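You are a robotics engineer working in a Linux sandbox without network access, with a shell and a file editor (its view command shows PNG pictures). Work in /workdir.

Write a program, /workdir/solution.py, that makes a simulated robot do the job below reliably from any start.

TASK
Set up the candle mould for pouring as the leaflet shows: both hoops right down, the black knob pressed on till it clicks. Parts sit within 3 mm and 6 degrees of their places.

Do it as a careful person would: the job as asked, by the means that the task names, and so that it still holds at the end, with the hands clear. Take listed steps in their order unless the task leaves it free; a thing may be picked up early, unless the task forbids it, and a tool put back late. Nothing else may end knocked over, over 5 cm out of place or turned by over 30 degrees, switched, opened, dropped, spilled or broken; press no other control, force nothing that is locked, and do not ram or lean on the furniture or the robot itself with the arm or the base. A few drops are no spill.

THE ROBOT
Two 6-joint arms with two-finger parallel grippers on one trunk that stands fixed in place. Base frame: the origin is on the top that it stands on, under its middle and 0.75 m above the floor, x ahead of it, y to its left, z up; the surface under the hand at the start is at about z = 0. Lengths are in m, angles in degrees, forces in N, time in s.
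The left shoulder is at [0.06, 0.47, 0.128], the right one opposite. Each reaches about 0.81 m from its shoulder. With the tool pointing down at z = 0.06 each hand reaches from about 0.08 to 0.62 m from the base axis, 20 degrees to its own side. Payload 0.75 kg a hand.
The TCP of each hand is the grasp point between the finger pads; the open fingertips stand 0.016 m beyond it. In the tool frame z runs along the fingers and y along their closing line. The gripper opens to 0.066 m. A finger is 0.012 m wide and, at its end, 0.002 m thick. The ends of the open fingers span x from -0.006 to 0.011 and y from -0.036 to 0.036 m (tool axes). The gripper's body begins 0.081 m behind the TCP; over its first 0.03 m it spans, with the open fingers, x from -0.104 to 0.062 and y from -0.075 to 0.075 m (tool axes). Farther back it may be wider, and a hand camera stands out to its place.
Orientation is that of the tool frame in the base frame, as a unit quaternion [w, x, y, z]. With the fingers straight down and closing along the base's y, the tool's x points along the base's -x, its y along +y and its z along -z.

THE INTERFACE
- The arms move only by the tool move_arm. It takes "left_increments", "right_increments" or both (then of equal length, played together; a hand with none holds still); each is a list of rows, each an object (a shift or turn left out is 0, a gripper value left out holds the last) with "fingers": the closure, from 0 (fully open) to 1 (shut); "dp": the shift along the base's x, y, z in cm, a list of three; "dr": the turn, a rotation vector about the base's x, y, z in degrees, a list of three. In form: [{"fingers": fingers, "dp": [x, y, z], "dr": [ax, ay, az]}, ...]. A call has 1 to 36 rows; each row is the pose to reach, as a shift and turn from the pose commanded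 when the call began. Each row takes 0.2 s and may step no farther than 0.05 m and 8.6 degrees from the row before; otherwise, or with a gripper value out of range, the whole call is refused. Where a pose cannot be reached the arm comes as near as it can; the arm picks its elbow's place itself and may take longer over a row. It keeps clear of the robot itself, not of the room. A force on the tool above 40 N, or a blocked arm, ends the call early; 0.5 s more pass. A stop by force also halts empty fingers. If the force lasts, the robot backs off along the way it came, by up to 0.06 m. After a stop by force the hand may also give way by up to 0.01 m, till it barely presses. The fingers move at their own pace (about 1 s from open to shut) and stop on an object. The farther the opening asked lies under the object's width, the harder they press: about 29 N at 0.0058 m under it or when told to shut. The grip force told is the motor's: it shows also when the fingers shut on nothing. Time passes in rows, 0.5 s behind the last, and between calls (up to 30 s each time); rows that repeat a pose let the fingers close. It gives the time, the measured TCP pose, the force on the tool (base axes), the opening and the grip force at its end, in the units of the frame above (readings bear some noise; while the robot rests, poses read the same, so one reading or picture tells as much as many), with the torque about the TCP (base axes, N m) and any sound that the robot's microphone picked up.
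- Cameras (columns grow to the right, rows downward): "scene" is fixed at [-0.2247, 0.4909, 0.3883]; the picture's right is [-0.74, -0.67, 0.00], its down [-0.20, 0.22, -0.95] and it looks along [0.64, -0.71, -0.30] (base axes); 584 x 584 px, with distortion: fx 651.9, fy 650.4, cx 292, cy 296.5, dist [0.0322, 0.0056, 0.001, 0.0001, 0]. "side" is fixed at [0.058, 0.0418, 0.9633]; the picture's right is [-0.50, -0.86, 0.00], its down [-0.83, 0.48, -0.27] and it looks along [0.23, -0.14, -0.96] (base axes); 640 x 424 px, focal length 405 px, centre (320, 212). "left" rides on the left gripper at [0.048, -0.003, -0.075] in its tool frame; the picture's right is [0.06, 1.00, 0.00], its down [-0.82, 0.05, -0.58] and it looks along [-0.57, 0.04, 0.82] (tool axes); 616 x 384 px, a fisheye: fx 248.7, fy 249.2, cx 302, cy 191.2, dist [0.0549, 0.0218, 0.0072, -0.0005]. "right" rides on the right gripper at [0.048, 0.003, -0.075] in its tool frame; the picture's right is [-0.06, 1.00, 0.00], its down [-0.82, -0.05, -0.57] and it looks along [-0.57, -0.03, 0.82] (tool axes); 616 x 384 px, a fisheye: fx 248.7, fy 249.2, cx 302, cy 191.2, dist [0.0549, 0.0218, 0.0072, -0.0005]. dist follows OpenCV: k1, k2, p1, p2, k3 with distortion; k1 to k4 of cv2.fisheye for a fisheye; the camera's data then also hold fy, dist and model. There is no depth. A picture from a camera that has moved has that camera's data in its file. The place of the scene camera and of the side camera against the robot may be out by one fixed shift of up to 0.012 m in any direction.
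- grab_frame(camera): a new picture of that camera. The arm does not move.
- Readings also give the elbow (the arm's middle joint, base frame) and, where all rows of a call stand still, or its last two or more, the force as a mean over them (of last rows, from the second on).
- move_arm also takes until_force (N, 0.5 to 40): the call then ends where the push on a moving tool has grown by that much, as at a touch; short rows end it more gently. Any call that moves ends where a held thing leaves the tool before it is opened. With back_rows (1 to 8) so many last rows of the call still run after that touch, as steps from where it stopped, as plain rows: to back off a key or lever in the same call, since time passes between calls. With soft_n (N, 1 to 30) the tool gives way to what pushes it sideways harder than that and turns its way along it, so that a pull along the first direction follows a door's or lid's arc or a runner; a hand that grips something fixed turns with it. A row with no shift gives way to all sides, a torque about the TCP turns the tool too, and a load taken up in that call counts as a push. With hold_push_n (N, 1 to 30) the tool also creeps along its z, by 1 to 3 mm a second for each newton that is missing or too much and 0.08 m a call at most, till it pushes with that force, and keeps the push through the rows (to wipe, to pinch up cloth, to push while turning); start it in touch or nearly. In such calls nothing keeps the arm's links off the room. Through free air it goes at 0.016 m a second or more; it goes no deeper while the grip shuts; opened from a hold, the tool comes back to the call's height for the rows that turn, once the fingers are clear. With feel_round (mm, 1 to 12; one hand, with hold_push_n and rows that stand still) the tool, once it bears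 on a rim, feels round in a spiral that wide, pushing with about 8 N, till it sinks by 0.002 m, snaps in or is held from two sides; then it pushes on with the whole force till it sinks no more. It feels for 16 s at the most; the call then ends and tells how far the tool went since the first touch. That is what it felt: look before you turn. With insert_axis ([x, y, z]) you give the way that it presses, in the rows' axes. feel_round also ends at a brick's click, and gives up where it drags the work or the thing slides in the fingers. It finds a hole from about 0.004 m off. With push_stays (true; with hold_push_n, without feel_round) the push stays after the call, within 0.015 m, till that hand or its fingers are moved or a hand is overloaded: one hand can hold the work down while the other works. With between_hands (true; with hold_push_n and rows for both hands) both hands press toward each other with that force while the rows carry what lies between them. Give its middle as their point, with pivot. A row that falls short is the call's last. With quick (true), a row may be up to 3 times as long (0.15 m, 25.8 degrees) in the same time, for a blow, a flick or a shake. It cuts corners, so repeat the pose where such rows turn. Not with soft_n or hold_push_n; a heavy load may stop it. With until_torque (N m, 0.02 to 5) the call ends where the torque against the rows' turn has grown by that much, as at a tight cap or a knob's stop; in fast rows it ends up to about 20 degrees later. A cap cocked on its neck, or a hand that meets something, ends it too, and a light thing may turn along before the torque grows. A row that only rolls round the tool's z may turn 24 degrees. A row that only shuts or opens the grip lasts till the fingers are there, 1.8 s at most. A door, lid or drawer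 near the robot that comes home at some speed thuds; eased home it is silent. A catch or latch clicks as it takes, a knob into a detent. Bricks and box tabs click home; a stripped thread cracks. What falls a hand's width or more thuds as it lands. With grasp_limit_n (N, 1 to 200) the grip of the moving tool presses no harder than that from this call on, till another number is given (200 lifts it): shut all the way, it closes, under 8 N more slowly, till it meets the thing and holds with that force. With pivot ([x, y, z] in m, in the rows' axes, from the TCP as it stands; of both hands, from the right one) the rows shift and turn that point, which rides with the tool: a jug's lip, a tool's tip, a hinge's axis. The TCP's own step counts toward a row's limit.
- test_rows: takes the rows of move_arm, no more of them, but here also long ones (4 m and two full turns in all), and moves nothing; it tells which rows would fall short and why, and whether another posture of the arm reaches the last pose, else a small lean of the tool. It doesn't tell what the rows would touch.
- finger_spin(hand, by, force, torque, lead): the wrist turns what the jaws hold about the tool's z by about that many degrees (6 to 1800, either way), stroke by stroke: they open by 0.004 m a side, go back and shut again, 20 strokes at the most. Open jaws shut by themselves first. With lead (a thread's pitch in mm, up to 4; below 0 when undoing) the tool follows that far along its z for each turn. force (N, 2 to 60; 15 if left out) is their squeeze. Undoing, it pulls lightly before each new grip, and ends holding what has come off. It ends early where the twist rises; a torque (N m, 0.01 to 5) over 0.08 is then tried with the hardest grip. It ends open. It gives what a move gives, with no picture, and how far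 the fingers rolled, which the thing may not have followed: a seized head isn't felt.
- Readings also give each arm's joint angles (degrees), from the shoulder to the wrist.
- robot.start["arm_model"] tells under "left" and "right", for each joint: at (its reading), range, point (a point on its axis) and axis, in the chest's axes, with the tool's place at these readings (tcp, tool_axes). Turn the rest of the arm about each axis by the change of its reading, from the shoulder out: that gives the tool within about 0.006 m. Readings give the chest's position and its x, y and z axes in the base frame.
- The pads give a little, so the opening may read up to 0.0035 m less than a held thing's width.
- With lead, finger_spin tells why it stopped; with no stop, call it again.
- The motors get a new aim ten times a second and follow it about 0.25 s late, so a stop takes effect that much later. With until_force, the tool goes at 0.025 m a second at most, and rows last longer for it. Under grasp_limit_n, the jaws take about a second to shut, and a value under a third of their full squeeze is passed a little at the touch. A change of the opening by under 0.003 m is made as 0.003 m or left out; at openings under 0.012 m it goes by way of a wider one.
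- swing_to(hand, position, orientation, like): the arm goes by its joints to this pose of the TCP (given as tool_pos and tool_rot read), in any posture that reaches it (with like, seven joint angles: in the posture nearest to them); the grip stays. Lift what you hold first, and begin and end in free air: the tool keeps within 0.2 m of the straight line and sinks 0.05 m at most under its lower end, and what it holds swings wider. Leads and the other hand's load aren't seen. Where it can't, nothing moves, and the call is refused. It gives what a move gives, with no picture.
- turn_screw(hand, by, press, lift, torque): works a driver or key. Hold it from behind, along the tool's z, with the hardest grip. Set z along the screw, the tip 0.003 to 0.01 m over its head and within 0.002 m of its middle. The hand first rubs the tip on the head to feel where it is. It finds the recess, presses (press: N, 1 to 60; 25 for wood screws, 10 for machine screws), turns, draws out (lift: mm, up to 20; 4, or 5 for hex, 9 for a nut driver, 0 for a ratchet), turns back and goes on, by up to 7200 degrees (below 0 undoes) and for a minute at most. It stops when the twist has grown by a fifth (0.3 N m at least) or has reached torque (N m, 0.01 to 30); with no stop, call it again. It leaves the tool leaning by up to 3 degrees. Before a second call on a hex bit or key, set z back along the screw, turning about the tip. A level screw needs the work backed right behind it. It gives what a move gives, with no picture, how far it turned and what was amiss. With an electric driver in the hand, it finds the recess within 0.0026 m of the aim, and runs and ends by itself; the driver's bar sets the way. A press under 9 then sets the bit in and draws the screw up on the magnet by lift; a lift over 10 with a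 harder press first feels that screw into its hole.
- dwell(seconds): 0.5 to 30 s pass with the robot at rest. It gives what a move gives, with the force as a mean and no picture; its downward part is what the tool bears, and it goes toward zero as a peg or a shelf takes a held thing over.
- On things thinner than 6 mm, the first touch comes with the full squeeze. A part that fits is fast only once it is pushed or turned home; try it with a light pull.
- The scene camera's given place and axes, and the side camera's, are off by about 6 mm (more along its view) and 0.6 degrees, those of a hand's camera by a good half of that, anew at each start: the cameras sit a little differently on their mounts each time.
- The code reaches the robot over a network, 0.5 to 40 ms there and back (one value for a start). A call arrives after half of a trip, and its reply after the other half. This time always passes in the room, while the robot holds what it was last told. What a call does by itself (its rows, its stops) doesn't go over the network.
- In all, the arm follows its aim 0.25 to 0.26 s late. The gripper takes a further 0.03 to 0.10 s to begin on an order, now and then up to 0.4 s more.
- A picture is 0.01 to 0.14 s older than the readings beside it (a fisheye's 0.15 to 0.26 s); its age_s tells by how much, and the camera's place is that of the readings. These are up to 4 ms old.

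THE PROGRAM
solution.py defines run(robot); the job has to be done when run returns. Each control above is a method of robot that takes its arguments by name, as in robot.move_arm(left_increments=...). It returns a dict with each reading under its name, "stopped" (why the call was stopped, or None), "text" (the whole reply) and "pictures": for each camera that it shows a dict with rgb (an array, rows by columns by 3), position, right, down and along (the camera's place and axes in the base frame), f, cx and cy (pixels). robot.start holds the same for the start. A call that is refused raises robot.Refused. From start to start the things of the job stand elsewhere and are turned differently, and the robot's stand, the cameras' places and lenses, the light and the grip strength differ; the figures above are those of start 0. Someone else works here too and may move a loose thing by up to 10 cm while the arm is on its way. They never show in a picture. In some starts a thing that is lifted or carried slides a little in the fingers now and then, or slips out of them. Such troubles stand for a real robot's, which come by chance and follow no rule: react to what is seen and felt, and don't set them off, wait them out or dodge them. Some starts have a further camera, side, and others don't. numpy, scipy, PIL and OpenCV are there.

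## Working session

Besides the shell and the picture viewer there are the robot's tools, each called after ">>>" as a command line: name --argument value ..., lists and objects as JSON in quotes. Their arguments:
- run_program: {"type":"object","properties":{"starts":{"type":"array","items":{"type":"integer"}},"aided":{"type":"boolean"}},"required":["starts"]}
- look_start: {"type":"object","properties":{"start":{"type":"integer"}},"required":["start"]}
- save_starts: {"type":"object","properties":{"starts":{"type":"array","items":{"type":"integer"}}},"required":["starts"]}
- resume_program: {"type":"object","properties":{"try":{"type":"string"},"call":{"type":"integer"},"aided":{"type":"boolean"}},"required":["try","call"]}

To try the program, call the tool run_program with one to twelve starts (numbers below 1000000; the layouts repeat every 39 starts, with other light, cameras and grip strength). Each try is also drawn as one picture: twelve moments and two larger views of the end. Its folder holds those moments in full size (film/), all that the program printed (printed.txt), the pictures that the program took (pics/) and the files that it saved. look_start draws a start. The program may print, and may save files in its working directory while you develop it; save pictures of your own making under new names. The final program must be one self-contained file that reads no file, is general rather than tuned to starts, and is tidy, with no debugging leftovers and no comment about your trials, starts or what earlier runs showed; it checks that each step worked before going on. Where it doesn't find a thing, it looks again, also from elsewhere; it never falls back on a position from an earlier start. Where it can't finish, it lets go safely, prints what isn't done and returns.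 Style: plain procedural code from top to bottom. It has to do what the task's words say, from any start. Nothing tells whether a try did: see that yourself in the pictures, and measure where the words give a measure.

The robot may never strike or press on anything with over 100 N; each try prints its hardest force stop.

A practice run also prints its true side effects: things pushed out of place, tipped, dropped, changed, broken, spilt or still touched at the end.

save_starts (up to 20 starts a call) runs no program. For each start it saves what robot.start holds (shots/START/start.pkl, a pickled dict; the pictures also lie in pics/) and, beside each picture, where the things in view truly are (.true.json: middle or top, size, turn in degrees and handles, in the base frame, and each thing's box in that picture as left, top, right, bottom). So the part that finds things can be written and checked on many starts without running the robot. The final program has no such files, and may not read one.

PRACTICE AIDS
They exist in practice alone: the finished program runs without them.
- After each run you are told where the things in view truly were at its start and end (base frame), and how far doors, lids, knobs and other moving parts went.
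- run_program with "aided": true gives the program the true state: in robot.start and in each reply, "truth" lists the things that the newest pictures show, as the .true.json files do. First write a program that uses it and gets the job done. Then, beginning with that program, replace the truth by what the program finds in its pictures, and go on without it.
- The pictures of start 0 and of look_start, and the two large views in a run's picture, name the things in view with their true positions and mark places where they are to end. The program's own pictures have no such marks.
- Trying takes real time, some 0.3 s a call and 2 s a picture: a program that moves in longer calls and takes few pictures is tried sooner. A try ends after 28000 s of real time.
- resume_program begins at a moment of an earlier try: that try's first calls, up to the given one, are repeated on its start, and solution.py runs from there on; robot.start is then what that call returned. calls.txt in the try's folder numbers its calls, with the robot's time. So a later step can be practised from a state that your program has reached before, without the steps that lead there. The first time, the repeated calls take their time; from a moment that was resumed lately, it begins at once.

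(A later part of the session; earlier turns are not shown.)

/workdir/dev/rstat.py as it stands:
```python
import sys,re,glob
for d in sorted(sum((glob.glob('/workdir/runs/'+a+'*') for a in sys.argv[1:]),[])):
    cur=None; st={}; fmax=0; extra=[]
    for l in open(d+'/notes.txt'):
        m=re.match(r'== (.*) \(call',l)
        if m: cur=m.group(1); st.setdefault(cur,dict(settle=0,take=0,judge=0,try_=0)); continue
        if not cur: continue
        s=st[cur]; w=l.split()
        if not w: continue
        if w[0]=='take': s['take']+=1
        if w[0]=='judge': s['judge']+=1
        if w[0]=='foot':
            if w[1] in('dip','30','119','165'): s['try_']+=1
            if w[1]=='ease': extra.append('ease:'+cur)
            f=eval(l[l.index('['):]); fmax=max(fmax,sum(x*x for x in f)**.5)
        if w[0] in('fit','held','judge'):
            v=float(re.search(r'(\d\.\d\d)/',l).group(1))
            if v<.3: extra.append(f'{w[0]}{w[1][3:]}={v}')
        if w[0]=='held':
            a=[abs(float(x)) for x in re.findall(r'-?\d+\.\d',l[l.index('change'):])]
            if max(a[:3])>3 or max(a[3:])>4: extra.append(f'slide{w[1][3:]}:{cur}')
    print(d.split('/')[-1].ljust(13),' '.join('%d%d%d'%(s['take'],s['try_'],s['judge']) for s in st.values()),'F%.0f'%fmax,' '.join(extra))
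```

>>> run_program --starts '[81,85,87,88,89,90,91,97,105,106,107,108]'

```text
start 81: the program ran to its end; ended at 518 s after 228 calls; force stops 0; side effects: none; picture: runs/022_start81/film.png
truly, at the start (base frame, m): wick pin middle [0.435, -0.157, 0.087], turned 83.0 degrees; mould half middle [0.179, -0.029, 0.059], turned -88.0 degrees; mould half middle [0.178, 0.077, 0.059], turned 162.0 degrees; large hoop middle [0.175, -0.257, 0.017], turned 175.0 degrees; small hoop middle [0.232, -0.402, 0.017], turned 128.0 degrees; pouring collar middle [0.475, -0.074, 0.023], turned -166.0 degrees; centring bar middle [0.373, -0.43, 0.016], turned 30.0 degrees; wick knob middle [0.353, 0.123, 0.02], turned -122.0 degrees; tea towel middle [0.372, 0.5, 0.003], its own corners [[0.486, 0.667, 0.001], [0.481, 0.665, 0.003], [0.482, 0.658, 0.004], [0.482, 0.654, 0.006]], 26% lying open; mould base middle [0.315, -0.115, 0.022], turned -90.0 degrees; mould kit board middle [0.335, -0.115, 0.011], turned -90.0 degrees; mould leaflet middle [0.62, -0.115, 0.133], turned -90.0 degrees
truly, at the end (base frame, m): wick pin middle [0.315, -0.115, 0.093], turned 101.0 degrees; mould half middle [0.315, -0.127, 0.075], turned -90.0 degrees; mould half middle [0.315, -0.103, 0.075], turned 90.0 degrees; large hoop middle [0.315, -0.114, 0.043], turned 176.0 degrees; small hoop middle [0.315, -0.115, 0.095], turned 158.0 degrees; pouring collar middle [0.315, -0.116, 0.127], turned -166.0 degrees; centring bar middle [0.315, -0.115, 0.148], turned 90.0 degrees; wick knob middle [0.315, -0.115, 0.168], turned -167.0 degrees; tea towel middle [0.372, 0.5, 0.003], its own corners [[0.486, 0.667, 0.001], [0.481, 0.665, 0.003], [0.482, 0.658, 0.004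], [0.482, 0.654, 0.006]], 26% lying open
[228] The mould is set up.

start 85: the program ran to its end; ended at 581 s after 240 calls; force stops 0; side effects: none; picture: runs/022_start85/film.png
truly, at the start (base frame, m): wick pin middle [0.487, 0.064, 0.087], turned 136.0 degrees; mould half middle [0.257, -0.131, 0.059], turned 175.0 degrees; mould half middle [0.224, 0.03, 0.059], turned 82.0 degrees; large hoop middle [0.303, -0.223, 0.017], turned 61.0 degrees; small hoop middle [0.243, -0.35, 0.017], turned -18.0 degrees; pouring collar middle [0.468, -0.222, 0.023], turned 100.0 degrees; centring bar middle [0.47, -0.398, 0.016], turned 124.0 degrees; wick knob middle [0.485, 0.149, 0.02], turned -12.0 degrees; mould base middle [0.365, -0.115, 0.022], turned -90.0 degrees; mould kit board middle [0.385, -0.115, 0.011], turned -90.0 degrees; mould leaflet middle [0.67, -0.115, 0.133], turned -90.0 degrees
truly, at the end (base frame, m): wick pin middle [0.365, -0.115, 0.093], turned 31.0 degrees; mould half middle [0.366, -0.103, 0.075], turned 89.0 degrees; mould half middle [0.366, -0.126, 0.075], turned -91.0 degrees; large hoop middle [0.366, -0.115, 0.043], turned -167.0 degrees; small hoop middle [0.366, -0.115, 0.095], turned 12.0 degrees; pouring collar middle [0.365, -0.115, 0.127], turned 130.0 degrees; centring bar middle [0.366, -0.115, 0.148], turned -90.0 degrees; wick knob middle [0.365, -0.115, 0.168], turned -36.0 degrees; tea towel middle [0.421, 0.5, 0.003], its own corners [[0.536, 0.667, 0.001], [0.531, 0.665, 0.003], [0.532, 0.659, 0.004], [0.532, 0.654, 0.006]], 26% lying open
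[126] small hoop: it isn't where it was
[240] The mould is set up.

start 87: the program ran to its end; ended at 665 s after 275 calls; force stops 0; side effects: none; picture: runs/022_start87/film.png
truly, at the start (base frame, m): wick pin middle [0.474, -0.029, 0.087], turned 27.0 degrees; mould half middle [0.17, -0.085, 0.059], turned -40.0 degrees; mould half middle [0.21, 0.151, 0.059], turned -57.0 degrees; large hoop middle [0.186, -0.308, 0.017], turned 107.0 degrees; small hoop middle [0.298, -0.421, 0.017], turned -40.0 degrees; pouring collar middle [0.442, -0.266, 0.023], turned -56.0 degrees; centring bar middle [0.365, -0.34, 0.023], turned -90.0 degrees; wick knob middle [0.357, 0.128, 0.02], turned 83.0 degrees; tea towel middle [0.371, 0.5, 0.003], its own corners [[0.486, 0.667, 0.001], [0.481, 0.665, 0.003], [0.482, 0.659, 0.004], [0.482, 0.654, 0.006]], 26% lying open; mould base middle [0.315, -0.115, 0.022], turned -90.0 degrees; mould kit board middle [0.335, -0.115, 0.011], turned -90.0 degrees; mould leaflet middle [0.62, -0.115, 0.133], turned -90.0 degrees
truly, at the end (base frame, m): wick pin middle [0.315, -0.115, 0.093], turned 42.0 degrees; mould half middle [0.315, -0.127, 0.075], turned -90.0 degrees; mould half middle [0.316, -0.103, 0.075], turned 89.0 degrees; large hoop middle [0.315, -0.115, 0.043], turned 110.0 degrees; small hoop middle [0.315, -0.115, 0.095], turned 3.0 degrees; pouring collar middle [0.315, -0.115, 0.127], turned 4.0 degrees; centring bar middle [0.315, -0.115, 0.148], turned -90.0 degrees; wick knob middle [0.315, -0.115, 0.168], turned -38.0 degrees; tea towel middle [0.371, 0.5, 0.003], its own corners [[0.486, 0.667, 0.001], [0.481, 0.665, 0.003], [0.482, 0.659, 0.004], [0.482, 0.654, 0.006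]], 26% lying open; mould base middle [0.315, -0.115, 0.022], turned -90.0 degrees
[52] first half: it isn't where it was
[248] knob: it isn't where it was
[275] The mould is set up.

start 88: the program ran to its end; ended at 565 s after 235 calls; force stops 0; side effects: none; picture: runs/022_start88/film.png
truly, at the start (base frame, m): wick pin middle [0.36, 0.107, 0.087], turned 40.0 degrees; mould half middle [0.267, 0.096, 0.059], turned 179.0 degrees; mould half middle [0.26, -0.17, 0.059], turned -138.0 degrees; large hoop middle [0.247, -0.251, 0.017], turned -62.0 degrees; small hoop middle [0.319, -0.396, 0.017], turned -42.0 degrees; pouring collar middle [0.504, -0.294, 0.023], turned -173.0 degrees; centring bar middle [0.487, -0.407, 0.016], turned -19.0 degrees; wick knob middle [0.429, 0.167, 0.02], turned 12.0 degrees; tea towel middle [0.421, 0.5, 0.003], its own corners [[0.536, 0.667, 0.001], [0.531, 0.665, 0.003], [0.532, 0.659, 0.004], [0.532, 0.654, 0.006]], 26% lying open; mould base middle [0.365, -0.115, 0.022], turned -90.0 degrees; ball finial middle [0.46, -0.16, 0.672], turned -90.0 degrees
truly, at the end (base frame, m): wick pin middle [0.365, -0.115, 0.093], turned 28.0 degrees; mould half middle [0.366, -0.126, 0.075], turned -89.0 degrees; mould half middle [0.365, -0.103, 0.075], turned 90.0 degrees; large hoop middle [0.365, -0.115, 0.043], turned -61.0 degrees; small hoop middle [0.365, -0.115, 0.095], turned -11.0 degrees; pouring collar middle [0.366, -0.114, 0.127], turned -127.0 degrees; centring bar middle [0.365, -0.115, 0.148], turned 90.0 degrees; wick knob middle [0.365, -0.115, 0.168], turned -18.0 degrees; tea towel middle [0.421, 0.5, 0.003], its own corners [[0.536, 0.667, 0.001], [0.531, 0.665, 0.003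], [0.532, 0.659, 0.004], [0.532, 0.654, 0.006]], 26% lying open
[235] The mould is set up.

start 89: the program ran to its end; ended at 580 s after 249 calls; force stops 0; side effects: none; picture: runs/022_start89/film.png
truly, at the start (base frame, m): wick pin middle [0.397, 0.05, 0.087], turned -178.0 degrees; mould half middle [0.291, -0.01, 0.059], turned -176.0 degrees; mould half middle [0.238, 0.154, 0.059], turned -34.0 degrees; large hoop middle [0.302, -0.303, 0.017], turned 92.0 degrees; small hoop middle [0.293, -0.393, 0.017], turned 88.0 degrees; pouring collar middle [0.479, -0.105, 0.023], turned -24.0 degrees; centring bar middle [0.448, -0.398, 0.016], turned -32.0 degrees; wick knob middle [0.389, 0.172, 0.02], turned 163.0 degrees; mould base middle [0.365, -0.115, 0.022], turned -90.0 degrees; mould kit board middle [0.385, -0.115, 0.011], turned -90.0 degrees; mould leaflet middle [0.67, -0.115, 0.133], turned -90.0 degrees
truly, at the end (base frame, m): wick pin middle [0.365, -0.115, 0.093], turned 167.0 degrees; mould half middle [0.366, -0.127, 0.075], turned -88.0 degrees; mould half middle [0.365, -0.104, 0.075], turned 92.0 degrees; large hoop middle [0.365, -0.115, 0.043], turned 90.0 degrees; small hoop middle [0.365, -0.115, 0.095], turned 116.0 degrees; pouring collar middle [0.366, -0.115, 0.127], turned -9.0 degrees; centring bar middle [0.365, -0.115, 0.148], turned 90.0 degrees; wick knob middle [0.365, -0.115, 0.168], turned 126.0 degrees; tea towel middle [0.421, 0.5, 0.003], its own corners [[0.536, 0.667, 0.001], [0.531, 0.665, 0.003], [0.532, 0.659, 0.004], [0.532, 0.654, 0.006]], 26% lying open
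[249] The mould is set up.

start 90: the program ran to its end; ended at 553 s after 232 calls; force stops 0; side effects: none; picture: runs/022_start90/film.png
truly, at the start (base frame, m): wick pin middle [0.481, -0.08, 0.087], turned 82.0 degrees; mould half middle [0.289, 0.131, 0.059], turned -128.0 degrees; mould half middle [0.217, -0.01, 0.059], turned -24.0 degrees; large hoop middle [0.313, -0.272, 0.017], turned -170.0 degrees; small hoop middle [0.222, -0.31, 0.017], turned -156.0 degrees; pouring collar middle [0.448, -0.29, 0.023], turned -84.0 degrees; centring bar middle [0.459, -0.395, 0.016], turned -117.0 degrees; wick knob middle [0.468, 0.194, 0.02], turned 98.0 degrees; tea towel middle [0.422, 0.5, 0.003], its own corners [[0.536, 0.667, 0.001], [0.531, 0.665, 0.003], [0.532, 0.658, 0.004], [0.532, 0.654, 0.006]], 26% lying open; mould base middle [0.365, -0.115, 0.022], turned -90.0 degrees; mould kit board middle [0.385, -0.115, 0.011], turned -90.0 degrees
truly, at the end (base frame, m): wick pin middle [0.365, -0.115, 0.093], turned 86.0 degrees; mould half middle [0.366, -0.103, 0.075], turned 89.0 degrees; mould half middle [0.366, -0.126, 0.075], turned -91.0 degrees; large hoop middle [0.366, -0.115, 0.043], turned 174.0 degrees; small hoop middle [0.365, -0.115, 0.095], turned -146.0 degrees; pouring collar middle [0.365, -0.115, 0.127], turned -73.0 degrees; centring bar middle [0.365, -0.114, 0.148], turned -90.0 degrees; wick knob middle [0.365, -0.115, 0.168], turned 53.0 degrees; tea towel middle [0.422, 0.5, 0.003], its own corners [[0.536, 0.667, 0.001], [0.531, 0.665, 0.003], [0.532, 0.658, 0.004], [0.532, 0.654, 0.006]], 26% lying open
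[232] The mould is set up.

start 91: the program ran to its end; ended at 569 s after 250 calls; force stops 0; side effects: none; picture: runs/022_start91/film.png
truly, at the start (base frame, m): wick pin middle [0.469, 0.062, 0.087], turned -19.0 degrees; mould half middle [0.233, -0.15, 0.059], turned 95.0 degrees; mould half middle [0.227, -0.083, 0.059], turned 172.0 degrees; large hoop middle [0.265, -0.219, 0.017], turned -70.0 degrees; small hoop middle [0.243, -0.337, 0.017], turned 145.0 degrees; pouring collar middle [0.477, -0.087, 0.023], turned 91.0 degrees; centring bar middle [0.416, -0.433, 0.016], turned 93.0 degrees; wick knob middle [0.371, 0.206, 0.02], turned 87.0 degrees; tea towel middle [0.421, 0.5, 0.003], its own corners [[0.536, 0.667, 0.001], [0.531, 0.665, 0.003], [0.532, 0.659, 0.004], [0.532, 0.654, 0.006]], 26% lying open; mould base middle [0.365, -0.115, 0.022], turned -90.0 degrees; mould kit board middle [0.385, -0.115, 0.011], turned -90.0 degrees
truly, at the end (base frame, m): wick pin middle [0.365, -0.115, 0.093], turned -25.0 degrees; mould half middle [0.365, -0.103, 0.075], turned 90.0 degrees; mould half middle [0.365, -0.126, 0.075], turned -90.0 degrees; large hoop middle [0.365, -0.115, 0.043], turned -129.0 degrees; small hoop middle [0.366, -0.115, 0.095], turned 157.0 degrees; pouring collar middle [0.366, -0.114, 0.127], turned 136.0 degrees; centring bar middle [0.365, -0.115, 0.148], turned -90.0 degrees; wick knob middle [0.365, -0.115, 0.168], turned 57.0 degrees; tea towel middle [0.421, 0.5, 0.003], its own corners [[0.536, 0.667, 0.001], [0.531, 0.665, 0.003], [0.532, 0.659, 0.004], [0.532, 0.654, 0.006]], 26% lying open
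[250] The mould is set up.

start 97: the program ran to its end; ended at 588 s after 238 calls; force stops 0; side effects: none; picture: runs/022_start97/film.png
truly, at the start (base frame, m): wick pin middle [0.379, 0.014, 0.087], turned 1.0 degrees; mould half middle [0.334, 0.128, 0.059], turned 52.0 degrees; mould half middle [0.264, 0.033, 0.059], turned 1.0 degrees; large hoop middle [0.281, -0.245, 0.017], turned -114.0 degrees; small hoop middle [0.349, -0.347, 0.017], turned 20.0 degrees; pouring collar middle [0.489, -0.049, 0.023], turned -18.0 degrees; centring bar middle [0.425, -0.383, 0.016], turned 69.0 degrees; wick knob middle [0.393, 0.112, 0.02], turned 104.0 degrees; mould base middle [0.365, -0.115, 0.022], turned -90.0 degrees; mould kit board middle [0.385, -0.115, 0.011], turned -90.0 degrees; mould leaflet middle [0.67, -0.115, 0.133], turned -90.0 degrees
truly, at the end (base frame, m): wick pin middle [0.365, -0.115, 0.093], turned -14.0 degrees; mould half middle [0.365, -0.127, 0.075], turned -89.0 degrees; mould half middle [0.365, -0.104, 0.075], turned 91.0 degrees; large hoop middle [0.366, -0.115, 0.043], turned -127.0 degrees; small hoop middle [0.365, -0.115, 0.095], turned 50.0 degrees; pouring collar middle [0.365, -0.115, 0.127], turned -33.0 degrees; centring bar middle [0.365, -0.115, 0.148], turned -90.0 degrees; wick knob middle [0.365, -0.115, 0.168], turned 44.0 degrees; tea towel middle [0.422, 0.5, 0.003], its own corners [[0.536, 0.667, 0.001], [0.531, 0.665, 0.003], [0.532, 0.658, 0.004], [0.532, 0.654, 0.006]], 26% lying open
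[238] The mould is set up.

start 105: the program ran to its end; ended at 574 s after 250 calls; force stops 0; side effects: none; picture: runs/022_start105/film.png
truly, at the start (base frame, m): wick pin middle [0.522, -0.185, 0.087], turned -170.0 degrees; mould half middle [0.272, -0.021, 0.059], turned -126.0 degrees; mould half middle [0.307, 0.054, 0.059], turned -76.0 degrees; large hoop middle [0.257, -0.201, 0.017], turned -30.0 degrees; small hoop middle [0.238, -0.366, 0.017], turned -143.0 degrees; pouring collar middle [0.485, -0.062, 0.023], turned -151.0 degrees; centring bar middle [0.363, -0.423, 0.016], turned 119.0 degrees; wick knob middle [0.479, 0.134, 0.02], turned -63.0 degrees; tea towel middle [0.421, 0.5, 0.003], its own corners [[0.536, 0.667, 0.001], [0.531, 0.665, 0.003], [0.532, 0.659, 0.004], [0.532, 0.654, 0.006]], 26% lying open; mould base middle [0.365, -0.115, 0.022], turned -90.0 degrees; mould kit board middle [0.385, -0.115, 0.011], turned -90.0 degrees
truly, at the end (base frame, m): wick pin middle [0.365, -0.115, 0.093], turned -154.0 degrees; mould half middle [0.365, -0.103, 0.075], turned 90.0 degrees; mould half middle [0.365, -0.126, 0.075], turned -89.0 degrees; large hoop middle [0.365, -0.114, 0.043], turned 55.0 degrees; small hoop middle [0.365, -0.115, 0.095], turned -128.0 degrees; pouring collar middle [0.366, -0.115, 0.127], turned -135.0 degrees; centring bar middle [0.365, -0.115, 0.148], turned -90.0 degrees; wick knob middle [0.365, -0.115, 0.168], turned -94.0 degrees; tea towel middle [0.421, 0.5, 0.003], its own corners [[0.536, 0.667, 0.001], [0.531, 0.665, 0.003], [0.532, 0.659, 0.004], [0.532, 0.654, 0.006]], 26% lying open
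[250] The mould is set up.

start 106: the program ran to its end; ended at 572 s after 249 calls; force stops 0; side effects: none; picture: runs/022_start106/film.png
truly, at the start (base frame, m): wick pin middle [0.528, -0.137, 0.087], turned 25.0 degrees; mould half middle [0.32, 0.175, 0.059], turned 136.0 degrees; mould half middle [0.215, 0.063, 0.059], turned -27.0 degrees; large hoop middle [0.248, -0.279, 0.017], turned 86.0 degrees; small hoop middle [0.273, -0.416, 0.017], turned -180.0 degrees; pouring collar middle [0.41, -0.229, 0.023], turned -54.0 degrees; centring bar middle [0.466, -0.415, 0.016], turned -150.0 degrees; wick knob middle [0.387, 0.11, 0.02], turned 32.0 degrees; tea towel middle [0.422, 0.5, 0.003], its own corners [[0.536, 0.667, 0.001], [0.531, 0.665, 0.003], [0.532, 0.658, 0.004], [0.532, 0.654, 0.006]], 26% lying open; mould base middle [0.365, -0.115, 0.022], turned -90.0 degrees; mould kit board middle [0.385, -0.115, 0.011], turned -90.0 degrees
truly, at the end (base frame, m): wick pin middle [0.365, -0.115, 0.093], turned 39.0 degrees; mould half middle [0.365, -0.104, 0.075], turned 90.0 degrees; mould half middle [0.365, -0.127, 0.075], turned -90.0 degrees; large hoop middle [0.365, -0.115, 0.043], turned 85.0 degrees; small hoop middle [0.364, -0.115, 0.095], turned -149.0 degrees; pouring collar middle [0.365, -0.115, 0.127], turned -55.0 degrees; centring bar middle [0.365, -0.116, 0.148], turned -90.0 degrees; wick knob middle [0.365, -0.115, 0.168], turned 2.0 degrees; tea towel middle [0.422, 0.5, 0.003], its own corners [[0.536, 0.667, 0.001], [0.531, 0.665, 0.003], [0.532, 0.658, 0.004], [0.532, 0.654, 0.006]], 26% lying open
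[183] bar: it isn't where it was
[249] The mould is set up.

start 107: the program ran to its end; ended at 589 s after 259 calls; force stops 0; side effects: none; picture: runs/022_start107/film.png
truly, at the start (base frame, m): wick pin middle [0.525, -0.093, 0.087], turned 57.0 degrees; mould half middle [0.229, -0.214, 0.059], turned -55.0 degrees; mould half middle [0.344, 0.185, 0.059], turned -48.0 degrees; large hoop middle [0.32, -0.266, 0.017], turned 11.0 degrees; small hoop middle [0.247, -0.348, 0.017], turned -146.0 degrees; pouring collar middle [0.527, 0.013, 0.023], turned 98.0 degrees; centring bar middle [0.447, -0.381, 0.016], turned 155.0 degrees; wick knob middle [0.488, 0.173, 0.02], turned -178.0 degrees; tea towel middle [0.421, 0.5, 0.003], its own corners [[0.536, 0.667, 0.001], [0.531, 0.665, 0.003], [0.532, 0.659, 0.004], [0.532, 0.654, 0.006]], 26% lying open; mould base middle [0.365, -0.115, 0.022], turned -90.0 degrees; mould kit board middle [0.385, -0.115, 0.011], turned -90.0 degrees; ball finial middle [0.46, -0.16, 0.672], turned -90.0 degrees; mould leaflet middle [0.67, -0.115, 0.133], turned -90.0 degrees
truly, at the end (base frame, m): wick pin middle [0.365, -0.115, 0.093], turned 57.0 degrees; mould half middle [0.365, -0.127, 0.075], turned -90.0 degrees; mould half middle [0.366, -0.104, 0.075], turned 89.0 degrees; large hoop middle [0.366, -0.115, 0.043], turned 39.0 degrees; small hoop middle [0.366, -0.116, 0.095], turned -133.0 degrees; pouring collar middle [0.366, -0.116, 0.127], turned 99.0 degrees; centring bar middle [0.365, -0.115, 0.148], turned -89.0 degrees; wick knob middle [0.365, -0.115, 0.168], turned 122.0 degrees; tea towel middle [0.421, 0.5, 0.003], its own corners [[0.536, 0.667, 0.001], [0.531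, 0.665, 0.003], [0.532, 0.659, 0.004], [0.532, 0.654, 0.006]], 26% lying open
[118] large hoop: it isn't where it was
[259] The mould is set up.

start 108: the program ran to its end; ended at 645 s after 284 calls; force stops 0; side effects: none; picture: runs/022_start108/film.png
truly, at the start (base frame, m): wick pin middle [0.362, 0.022, 0.087], turned -10.0 degrees; mould half middle [0.291, 0.063, 0.059], turned -54.0 degrees; mould half middle [0.225, 0.103, 0.059], turned -5.0 degrees; large hoop middle [0.272, -0.294, 0.017], turned 140.0 degrees; small hoop middle [0.277, -0.418, 0.017], turned -111.0 degrees; pouring collar middle [0.503, -0.226, 0.023], turned -124.0 degrees; centring bar middle [0.453, -0.425, 0.016], turned 53.0 degrees; wick knob middle [0.36, 0.133, 0.02], turned 144.0 degrees; mould base middle [0.365, -0.115, 0.022], turned -90.0 degrees; mould kit board middle [0.385, -0.115, 0.011], turned -90.0 degrees; mould leaflet middle [0.67, -0.115, 0.133], turned -90.0 degrees
truly, at the end (base frame, m): wick pin middle [0.365, -0.115, 0.093], turned -11.0 degrees; mould half middle [0.365, -0.127, 0.075], turned -89.0 degrees; mould half middle [0.365, -0.104, 0.075], turned 90.0 degrees; large hoop middle [0.365, -0.115, 0.043], turned 141.0 degrees; small hoop middle [0.365, -0.115, 0.095], turned -81.0 degrees; pouring collar middle [0.365, -0.115, 0.127], turned -79.0 degrees; centring bar middle [0.365, -0.115, 0.148], turned 90.0 degrees; wick knob middle [0.365, -0.115, 0.168], turned 69.0 degrees; tea towel middle [0.421, 0.5, 0.003], its own corners [[0.536, 0.667, 0.001], [0.531, 0.665, 0.003], [0.532, 0.659, 0.004], [0.532, 0.654, 0.006]], 26% lying open
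[284] The mould is set up.
```

```bash
cd /workdir; cp -r src src_022; python3 dev/rstat.py 022; cat runs/022_start108/notes.txt | cut -c1-170 | head -150
```

```text
022_start105  111 211 111 111 111 111 111 211 F9 
022_start106  111 111 211 111 111 111 211 211 F12 fit50=0.0
022_start107  111 111 211 211 111 111 111 211 F9 fit33=0.01
022_start108  111 312 211 111 111 111 111 211 F10 ease:first half
022_start81   111 111 111 111 111 111 111 211 F8 slide25:second half
022_start85   111 111 111 111 211 111 111 211 F10 fit35=0.05
022_start87   111 211 211 111 111 111 111 311 F7 fit17=0.16 fit73=0.0
022_start88   111 211 111 111 111 111 111 211 F8 
022_start89   111 111 211 111 111 111 111 211 F11 
022_start90   111 111 211 111 111 111 111 211 F10 slide41:small hoop
022_start91   131 111 111 111 111 111 111 211 F9 
022_start97   111 211 111 111 111 111 111 211 F9 
== pin (call 25, pic 11)
  take pin 0.73 right tilt 20 open 34 pinch (0.0 0.0 87.9) (-2.5 136.1 8.9)
  fit pic12 pin 0.54/136 (-2.6 136.8 9.1) moved (-0.2 0.6 0.2) (-0.2 -0.0 0.0)
  fit pic13 pin 0.57/256 (-3.1 136.4 9.7) moved (-0.5 -0.3 0.6) (-0.3 0.2 -0.0)
  settle 1 (-0.4 0.2 -0.1)
  shut 4.8
== pin (call 32, pic 13)
  held pic14 pin 0.61/244 at (1.1 -0.3 46.7) change (0.2 0.0 0.0) (-0.0 -0.2 0.0)
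  settle 7 (-0.1 0.8 0.1)
  foot dip (-0.9 -1.5 21.3) [0.6, 1.0, -1.0]
  foot 12.5 (1.7 1.9 16.6) [1.7, 1.6, 3.3]
== pin (call 46, pic 14)
  judge pic16 pin 0.58/277 (0.3 -0.3 15.5) moved (0.2 -0.0 0.5) (-0.2 0.1 -0.0)
== first half (call 50, pic 16)
  take first half 3.02 left tilt 0 open 56 pinch (8.0 0.0 90.0) (-80.9 187.2 9.1)
  fit pic17 first half 0.72/197 (-80.9 186.9 8.6) moved (-0.0 -0.3 -0.5) (-0.1 0.1 1.9)
  fit pic18 first half 0.67/251 (-80.9 186.7 8.9) moved (0.0 -0.2 0.3) (-0.0 -0.0 -0.5)
  settle 0 (0.2 -0.8 0.5)
  shut 39.6
== first half (call 57, pic 18)
  held pic19 first half 0.66/225 at (-119.7 121.0 30.5) change (-0.3 -0.4 -0.1) (0.2 0.1 0.5)
  settle 1 (-0.0 -0.1 0.9)
  foot put (-120.6 121.4 9.3) [-3.3, 9.1, -3.0]
== first half (call 63, pic 19)
  take first half 0.08 right tilt 0 open 56 pinch (8.0 0.0 90.0) (-120.6 121.4 9.0)
  fit pic20 first half 0.54/123 (-119.9 122.9 8.1) moved (0.7 1.5 -0.9) (0.1 0.0 0.2)
  fit pic21 first half 0.59/195 (-120.2 121.5 9.1) moved (-0.3 -1.4 1.0) (-0.3 -0.0 0.4)
  settle 1 (-1.0 0.1 0.7)
  shut 40.3
== first half (call 71, pic 21)
  held pic22 first half 0.51/150 at (1.8 -55.6 47.5) change (-1.5 0.5 -0.2) (-0.6 -1.3 0.9)
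  held pic23 first half 0.55/158 at (1.3 -6.7 44.0) change (-1.2 -0.3 -0.1) (0.3 -1.1 0.5)
  settle 4 (0.3 1.2 -0.5)
  foot 30 (0.1 -0.3 29.9) [-1.0, -2.1, -2.3]
  foot 22.5 (0.3 1.9 25.3) [-1.1, 0.4, 0.5]
== first half (call 84, pic 23)
  judge pic25 first half 0.53/190 (0.9 0.5 25.0) moved (0.3 0.1 0.0) (-0.4 -0.1 -5.0)
  take first half 0.11 right tilt 0 open 56 pinch (8.0 0.0 90.0) (0.9 0.5 25.0)
  fit pic26 first half 0.64/154 (-0.1 0.4 24.8) moved (-0.9 -0.0 -0.2) (0.1 0.2 -1.3)
  fit pic27 first half 0.63/193 (0.5 0.6 25.2) moved (0.5 0.1 0.4) (0.2 -0.2 -0.4)
  settle 2 (0.4 0.6 0.3)
  shut 40.3
  foot ease (0.7 2.6 25.1) [0.4, -0.5, 3.7]
== first half (call 100, pic 27)
  judge pic29 first half 0.63/208 (0.8 0.4 25.0) moved (0.3 0.1 -0.0) (-0.4 0.0 2.5)
== second half (call 104, pic 29)
  take second half 3.11 left tilt 0 open 56 pinch (8.0 0.0 90.0) (-152.2 218.9 9.0)
  fit pic30 second half 0.71/204 (-151.5 219.0 8.7) moved (0.7 0.2 -0.3) (-0.1 -0.0 -0.2)
  fit pic31 second half 0.77/288 (-151.4 219.1 9.1) moved (0.0 0.0 0.4) (0.0 0.0 0.1)
  settle 1 (-0.7 -0.4 -0.9)
  shut 39.2
== second half (call 112, pic 31)
  held pic32 second half 0.65/226 at (-119.2 120.6 28.2) change (0.4 -0.2 0.0) (0.1 0.3 0.4)
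  settle 1 (-0.9 -0.4 -0.5)
  foot put (-118.5 119.5 8.8) [4.0, -9.2, 2.3]
== second half (call 118, pic 32)
  take second half 0.25 right tilt 0 open 56 pinch (8.0 0.0 90.0) (-118.5 119.5 9.0)
  fit pic33 second half 0.64/161 (-118.5 119.0 7.4) moved (-0.0 -0.4 -1.6) (-0.1 -0.0 0.4)
  fit pic34 second half 0.62/214 (-118.2 118.9 8.5) moved (0.3 -0.2 1.1) (0.0 0.0 -0.1)
  settle 2 (0.7 -0.1 1.1)
  shut 39.6
== second half (call 127, pic 34)
  held pic35 second half 0.74/273 at (-0.6 54.5 47.1) change (-0.4 -0.6 0.5) (0.4 -3.2 0.5)
  base 0.57/137 (0.0 -0.3 0.0)
  held pic36 second half 0.65/232 at (0.9 8.3 40.8) change (-0.1 -0.2 0.1) (0.1 0.0 0.0)
  settle 4 (0.8 0.3 0.2)
  foot 30 (-0.0 -0.9 28.1) [-0.3, 0.2, -0.9]
  foot 22.5 (-0.1 0.3 24.7) [-0.6, -2.0, 0.1]
== second half (call 141, pic 36)
  judge pic38 second half 0.71/205 (0.2 -0.3 25.2) moved (0.4 0.4 0.2) (0.2 -0.1 2.2)
== large hoop (call 145, pic 38)
  take large hoop 0.04 right tilt 0 open 66 pinch (0.0 0.0 14.0) (-93.3 -179.2 9.0)
  fit pic39 large hoop 0.74/286 (-92.9 -179.6 9.6) moved (0.4 -0.4 0.5) (-0.0 0.0 -0.0)
  fit pic40 large hoop 0.80/422 (-91.9 -178.7 9.1) moved (1.0 0.9 -0.5) (-0.0 -0.1 0.0)
  settle 0 (0.3 0.8 -0.1)
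  shut 55.5
== large hoop (call 151, pic 40)
  held pic41 large hoop 0.81/406 at (0.1 -1.7 188.6) change (0.8 -0.0 -0.0) (0.1 0.2 -0.0)
  base 0.37/76 (0.0 0.2 0.0)
  held pic42 large hoop 0.81/401 at (0.9 -0.3 133.2) change (-0.0 0.0 0.0) (0.1 -0.0 0.0)
  settle 4 (-0.1 0.6 0.4)
  foot 119 (1.1 -0.4 118.4) [0.8, 0.7, -0.5]
  foot 105 (1.7 0.3 106.1) [2.0, 3.3, 1.7]
  foot 91 (0.9 0.1 92.3) [1.6, 1.9, 0.5]
  foot 81 (0.9 -0.4 82.1) [-1.2, -1.4, -0.8]
  foot 70 (1.1 0.4 71.2) [2.2, 1.6, -1.4]
== large hoop (call 166, pic 42)
  judge pic44 large hoop 0.75/208 (0.0 -0.3 35.3) moved (-0.1 -0.6 0.3) (0.2 -0.5 0.0)
== small hoop (call 170, pic 44)
  take small hoop 0.03 right tilt 0 open 66 pinch (0.0 0.0 11.0) (-89.0 -301.9 12.0)
  fit pic45 small hoop 0.46/164 (-87.0 -302.0 9.9) moved (2.0 -0.1 -2.0) (-0.1 -0.0 0.0)
  fit pic46 small hoop 0.44/220 (-86.8 -302.9 9.3) moved (0.2 -0.9 -0.6) (-2.4 -0.6 0.0)
  settle 1 (0.4 -0.1 -0.8)
  shut 51.1
== small hoop (call 177, pic 46)
  held pic47 small hoop 0.40/188 at (2.0 1.1 184.5) change (-0.1 0.1 0.3) (-0.4 0.2 0.0)
  held pic48 small hoop 0.40/186 at (0.6 -1.6 134.6) change (-0.0 0.1 0.0) (-0.4 -0.1 0.0)
  settle 4 (-0.2 0.8 -0.8)
  foot 119 (0.9 0.1 120.2) [0.9, 2.5, -0.4]
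  foot 107 (0.1 -0.7 107.2) [2.0, 2.2, -1.4]
  foot 95 (1.3 0.3 96.0) [2.3, 1.3, 0.1]
  foot 83 (0.8 0.4 87.4) [0.4, 0.6, 3.4]
== small hoop (call 192, pic 48)
  judge pic50 small hoop 0.62/180 (0.5 0.3 87.4) moved (0.9 0.7 0.9) (-0.5 0.8 -0.0)
== collar (call 196, pic 50)
  take collar 0.07 right tilt 0 open 66 pinch (0.0 0.0 17.0) (137.1 -111.8 9.1)
  fit pic51 collar 0.68/238 (138.3 -111.0 9.7) moved (1.2 0.8 0.6) (-0.1 -0.1 -0.0)
  fit pic52 collar 0.65/351 (138.5 -110.8 9.2) moved (0.2 0.1 -0.4) (0.0 0.0 0.0)
  settle 2 (0.5 0.3 -1.1)
  shut 52.9
== collar (call 204, pic 52)
  held pic53 collar 0.67/351 at (0.8 -0.0 187.8) change (-0.1 0.1 -1.6) (-0.1 0.0 -0.0)
  held pic54 collar 0.65/327 at (0.0 -2.1 133.9) change (-0.0 0.0 0.0) (0.1 -0.0 -0.0)
  settle 4 (-0.1 0.4 -1.2)
  foot 119 (0.5 0.6 120.3) [2.1, 1.3, 0.7]
  foot 110 (0.4 -0.1 113.5) [-2.4, -3.0, -0.4]
== collar (call 217, pic 54)
  judge pic56 collar 0.51/247 (-0.1 -0.3 112.9) moved (0.0 -0.0 -0.1) (0.1 0.3 0.1)
== bar (call 221, pic 56)
  take bar 0.11 right tilt 0 open 30 pinch (0.0 0.0 10.0) (88.3 -310.0 8.6)
  fit pic57 bar 0.65/116 (88.3 -308.9 8.8) moved (0.0 1.2 0.3) (0.3 -0.6 1.3)
  fit pic58 bar 0.67/160 (88.4 -309.9 10.2) moved (0.1 -1.1 1.4) (-0.6 -0.3 -0.1)
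  settle 1 (-0.6 0.2 0.1)
  shut 14.8
== bar (call 228, pic 58)
  held pic59 bar 0.64/127 at (-0.8 3.0 181.4) change (-1.1 0.1 0.3) (-0.4 -0.4 -0.1)
  settle 4 (1.0 0.0 -0.9)
  foot 165 (-0.1 -0.1 165.6) [0.7, 0.4, -1.3]
  foot 153 (-0.6 -0.5 153.8) [1.4, 3.0, -0.7]
  foot 138 (-0.0 -0.6 140.8) [4.3, 4.9, 2.8]
  settle 0 (-0.4 -0.1 -0.3)
== bar (call 240, pic 59)
  judge pic61 bar 0.67/174 (0.1 -0.7 140.9) moved (0.5 -0.0 -0.1) (-0.5 -0.5 -0.2)
== knob (call 244, pic 61)
  take knob 3.11 left tilt 0 open 34 pinch (0.0 0.0 12.0) (-4.9 248.4 9.0)
  fit pic62 knob 0.68/68 (-4.9 248.0 9.1) moved (-0.0 -0.4 0.1) (-0.0 0.0 -0.0)
  fit pic63 knob 0.61/87 (-5.0 247.7 9.4) moved (-0.1 -0.2 0.2) (0.0 0.0 -0.0)
  settle 0 (-0.5 -0.5 1.2)
  shut 18.5
== knob (call 251, pic 63)
  held pic64 knob 0.67/62 at (-120.5 121.4 28.1) change (0.4 0.0 -0.1) (-0.1 0.4 0.0)
  settle 1 (0.7 -0.1 -1.0)
  foot put (-120.6 119.8 9.3) [-0.9, 1.5, -0.8]
== knob (call 258, pic 64)
  take knob 0.04 right tilt 0 open 34 pinch (0.0 0.0 12.0) (-120.6 119.8 9.0)
  fit pic65 knob 0.64/65 (-119.5 118.7 9.0) moved (1.2 -1.1 -0.0) (0.0 -0.0 0.0)
  fit pic66 knob 0.56/81 (-119.4 118.7 8.7) moved (0.1 -0.0 -0.3) (0.0 -0.0 0.0)
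  settle 0 (0.3 -0.4 -1.5)
  shut 18.5
== knob (call 266, pic 66)
```

View /workdir/runs/022_start108/film.png

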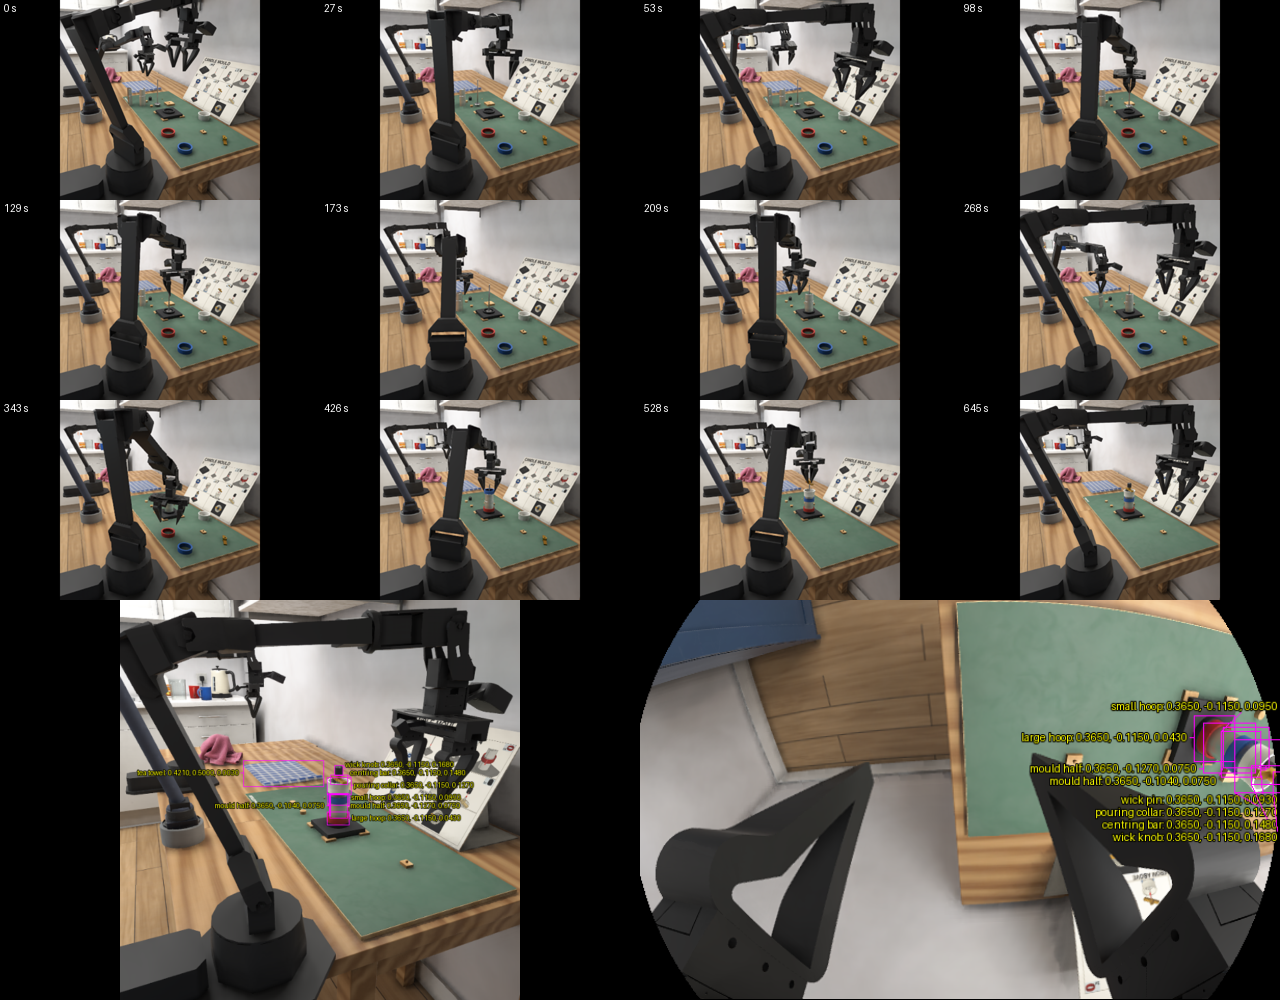

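```bash
cd /workdir; cat dev/ed.py; grep -n "trace(" src/[a-x]*.py; python3 -m pyflakes --version 2>&1; python3 -m pycodestyle --version 2>&1; awk 'length>120{print FILENAME": "FNR": "length}' src/[a-x]*.py
```

```text
def sub(path, a, b, n=1):
    path='/workdir/src/'+path; s=open(path).read(); assert s.count(a)>=1, (path,a); assert n is None or s.count(a)==n, (path,a,s.count(a)); open(path,'w').write(s.replace(a,b))
def fn(path, name, new, upto=None):
    """replace top-level function name (through upto) by new text"""
    import re
    path='/workdir/src/'+path; s=open(path).read(); i=s.index('def '+name+'('); k=s.index('def '+upto+'(') if upto else i
    m=re.search(r'\n\n\n(?=\S)',s[k:]); j=k+m.end() if m else len(s)
    open(path,'w').write(s[:i]+(new.strip('\n')+'\n\n\n' if new.strip() else '')+s[j:])
src/c_arms.py:181:    doubt = np.sqrt(np.trace(cov[:3, :3])) / DEG
src/c_arms.py:190:    trace("register", cam, found, doubt)
src/c_arms.py:269:    trace("drive", hand, path[-1], arm["q"], way, reply)
src/d_find.py:177:                trace("candidate", name, score, part, floor, lean)
src/f_do.py:34:    trace("settle", attempt, world(goal, point) - world(tool_of(hand), point))
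src/f_do.py:67:    trace("held", cam, carried(cam["tool"], ARM[hand]["holds"]), held)
src/f_do.py:93:    trace("base", cam, base)
src/f_do.py:106:    trace("fit", cam, part, was)
src/f_do.py:138:    trace("take", name, cost, hand, held)
src/f_do.py:151:    trace("shut", hand, ARM[hand]["opening"])
src/f_do.py:198:    trace("foot", "put", held_part(hand))
src/f_do.py:217:    trace("foot", "dip", held_part(hand))
src/f_do.py:230:        trace("foot", z, held_part(hand))
src/f_do.py:244:        trace("foot", z, held_part(hand))
src/f_do.py:311:    trace("judge", cams[-1], part, place)
src/f_do.py:327:    trace("foot", "ease", held_part(hand))
src/f_do.py:356:        trace("mark", name)
python3.13: No module named pyflakes
python3.13: No module named pycodestyle
src/d_find.py: 145: 125
src/e_plan.py: 19: 122
src/e_plan.py: 20: 125
src/x_survey.py: 4: 125
```

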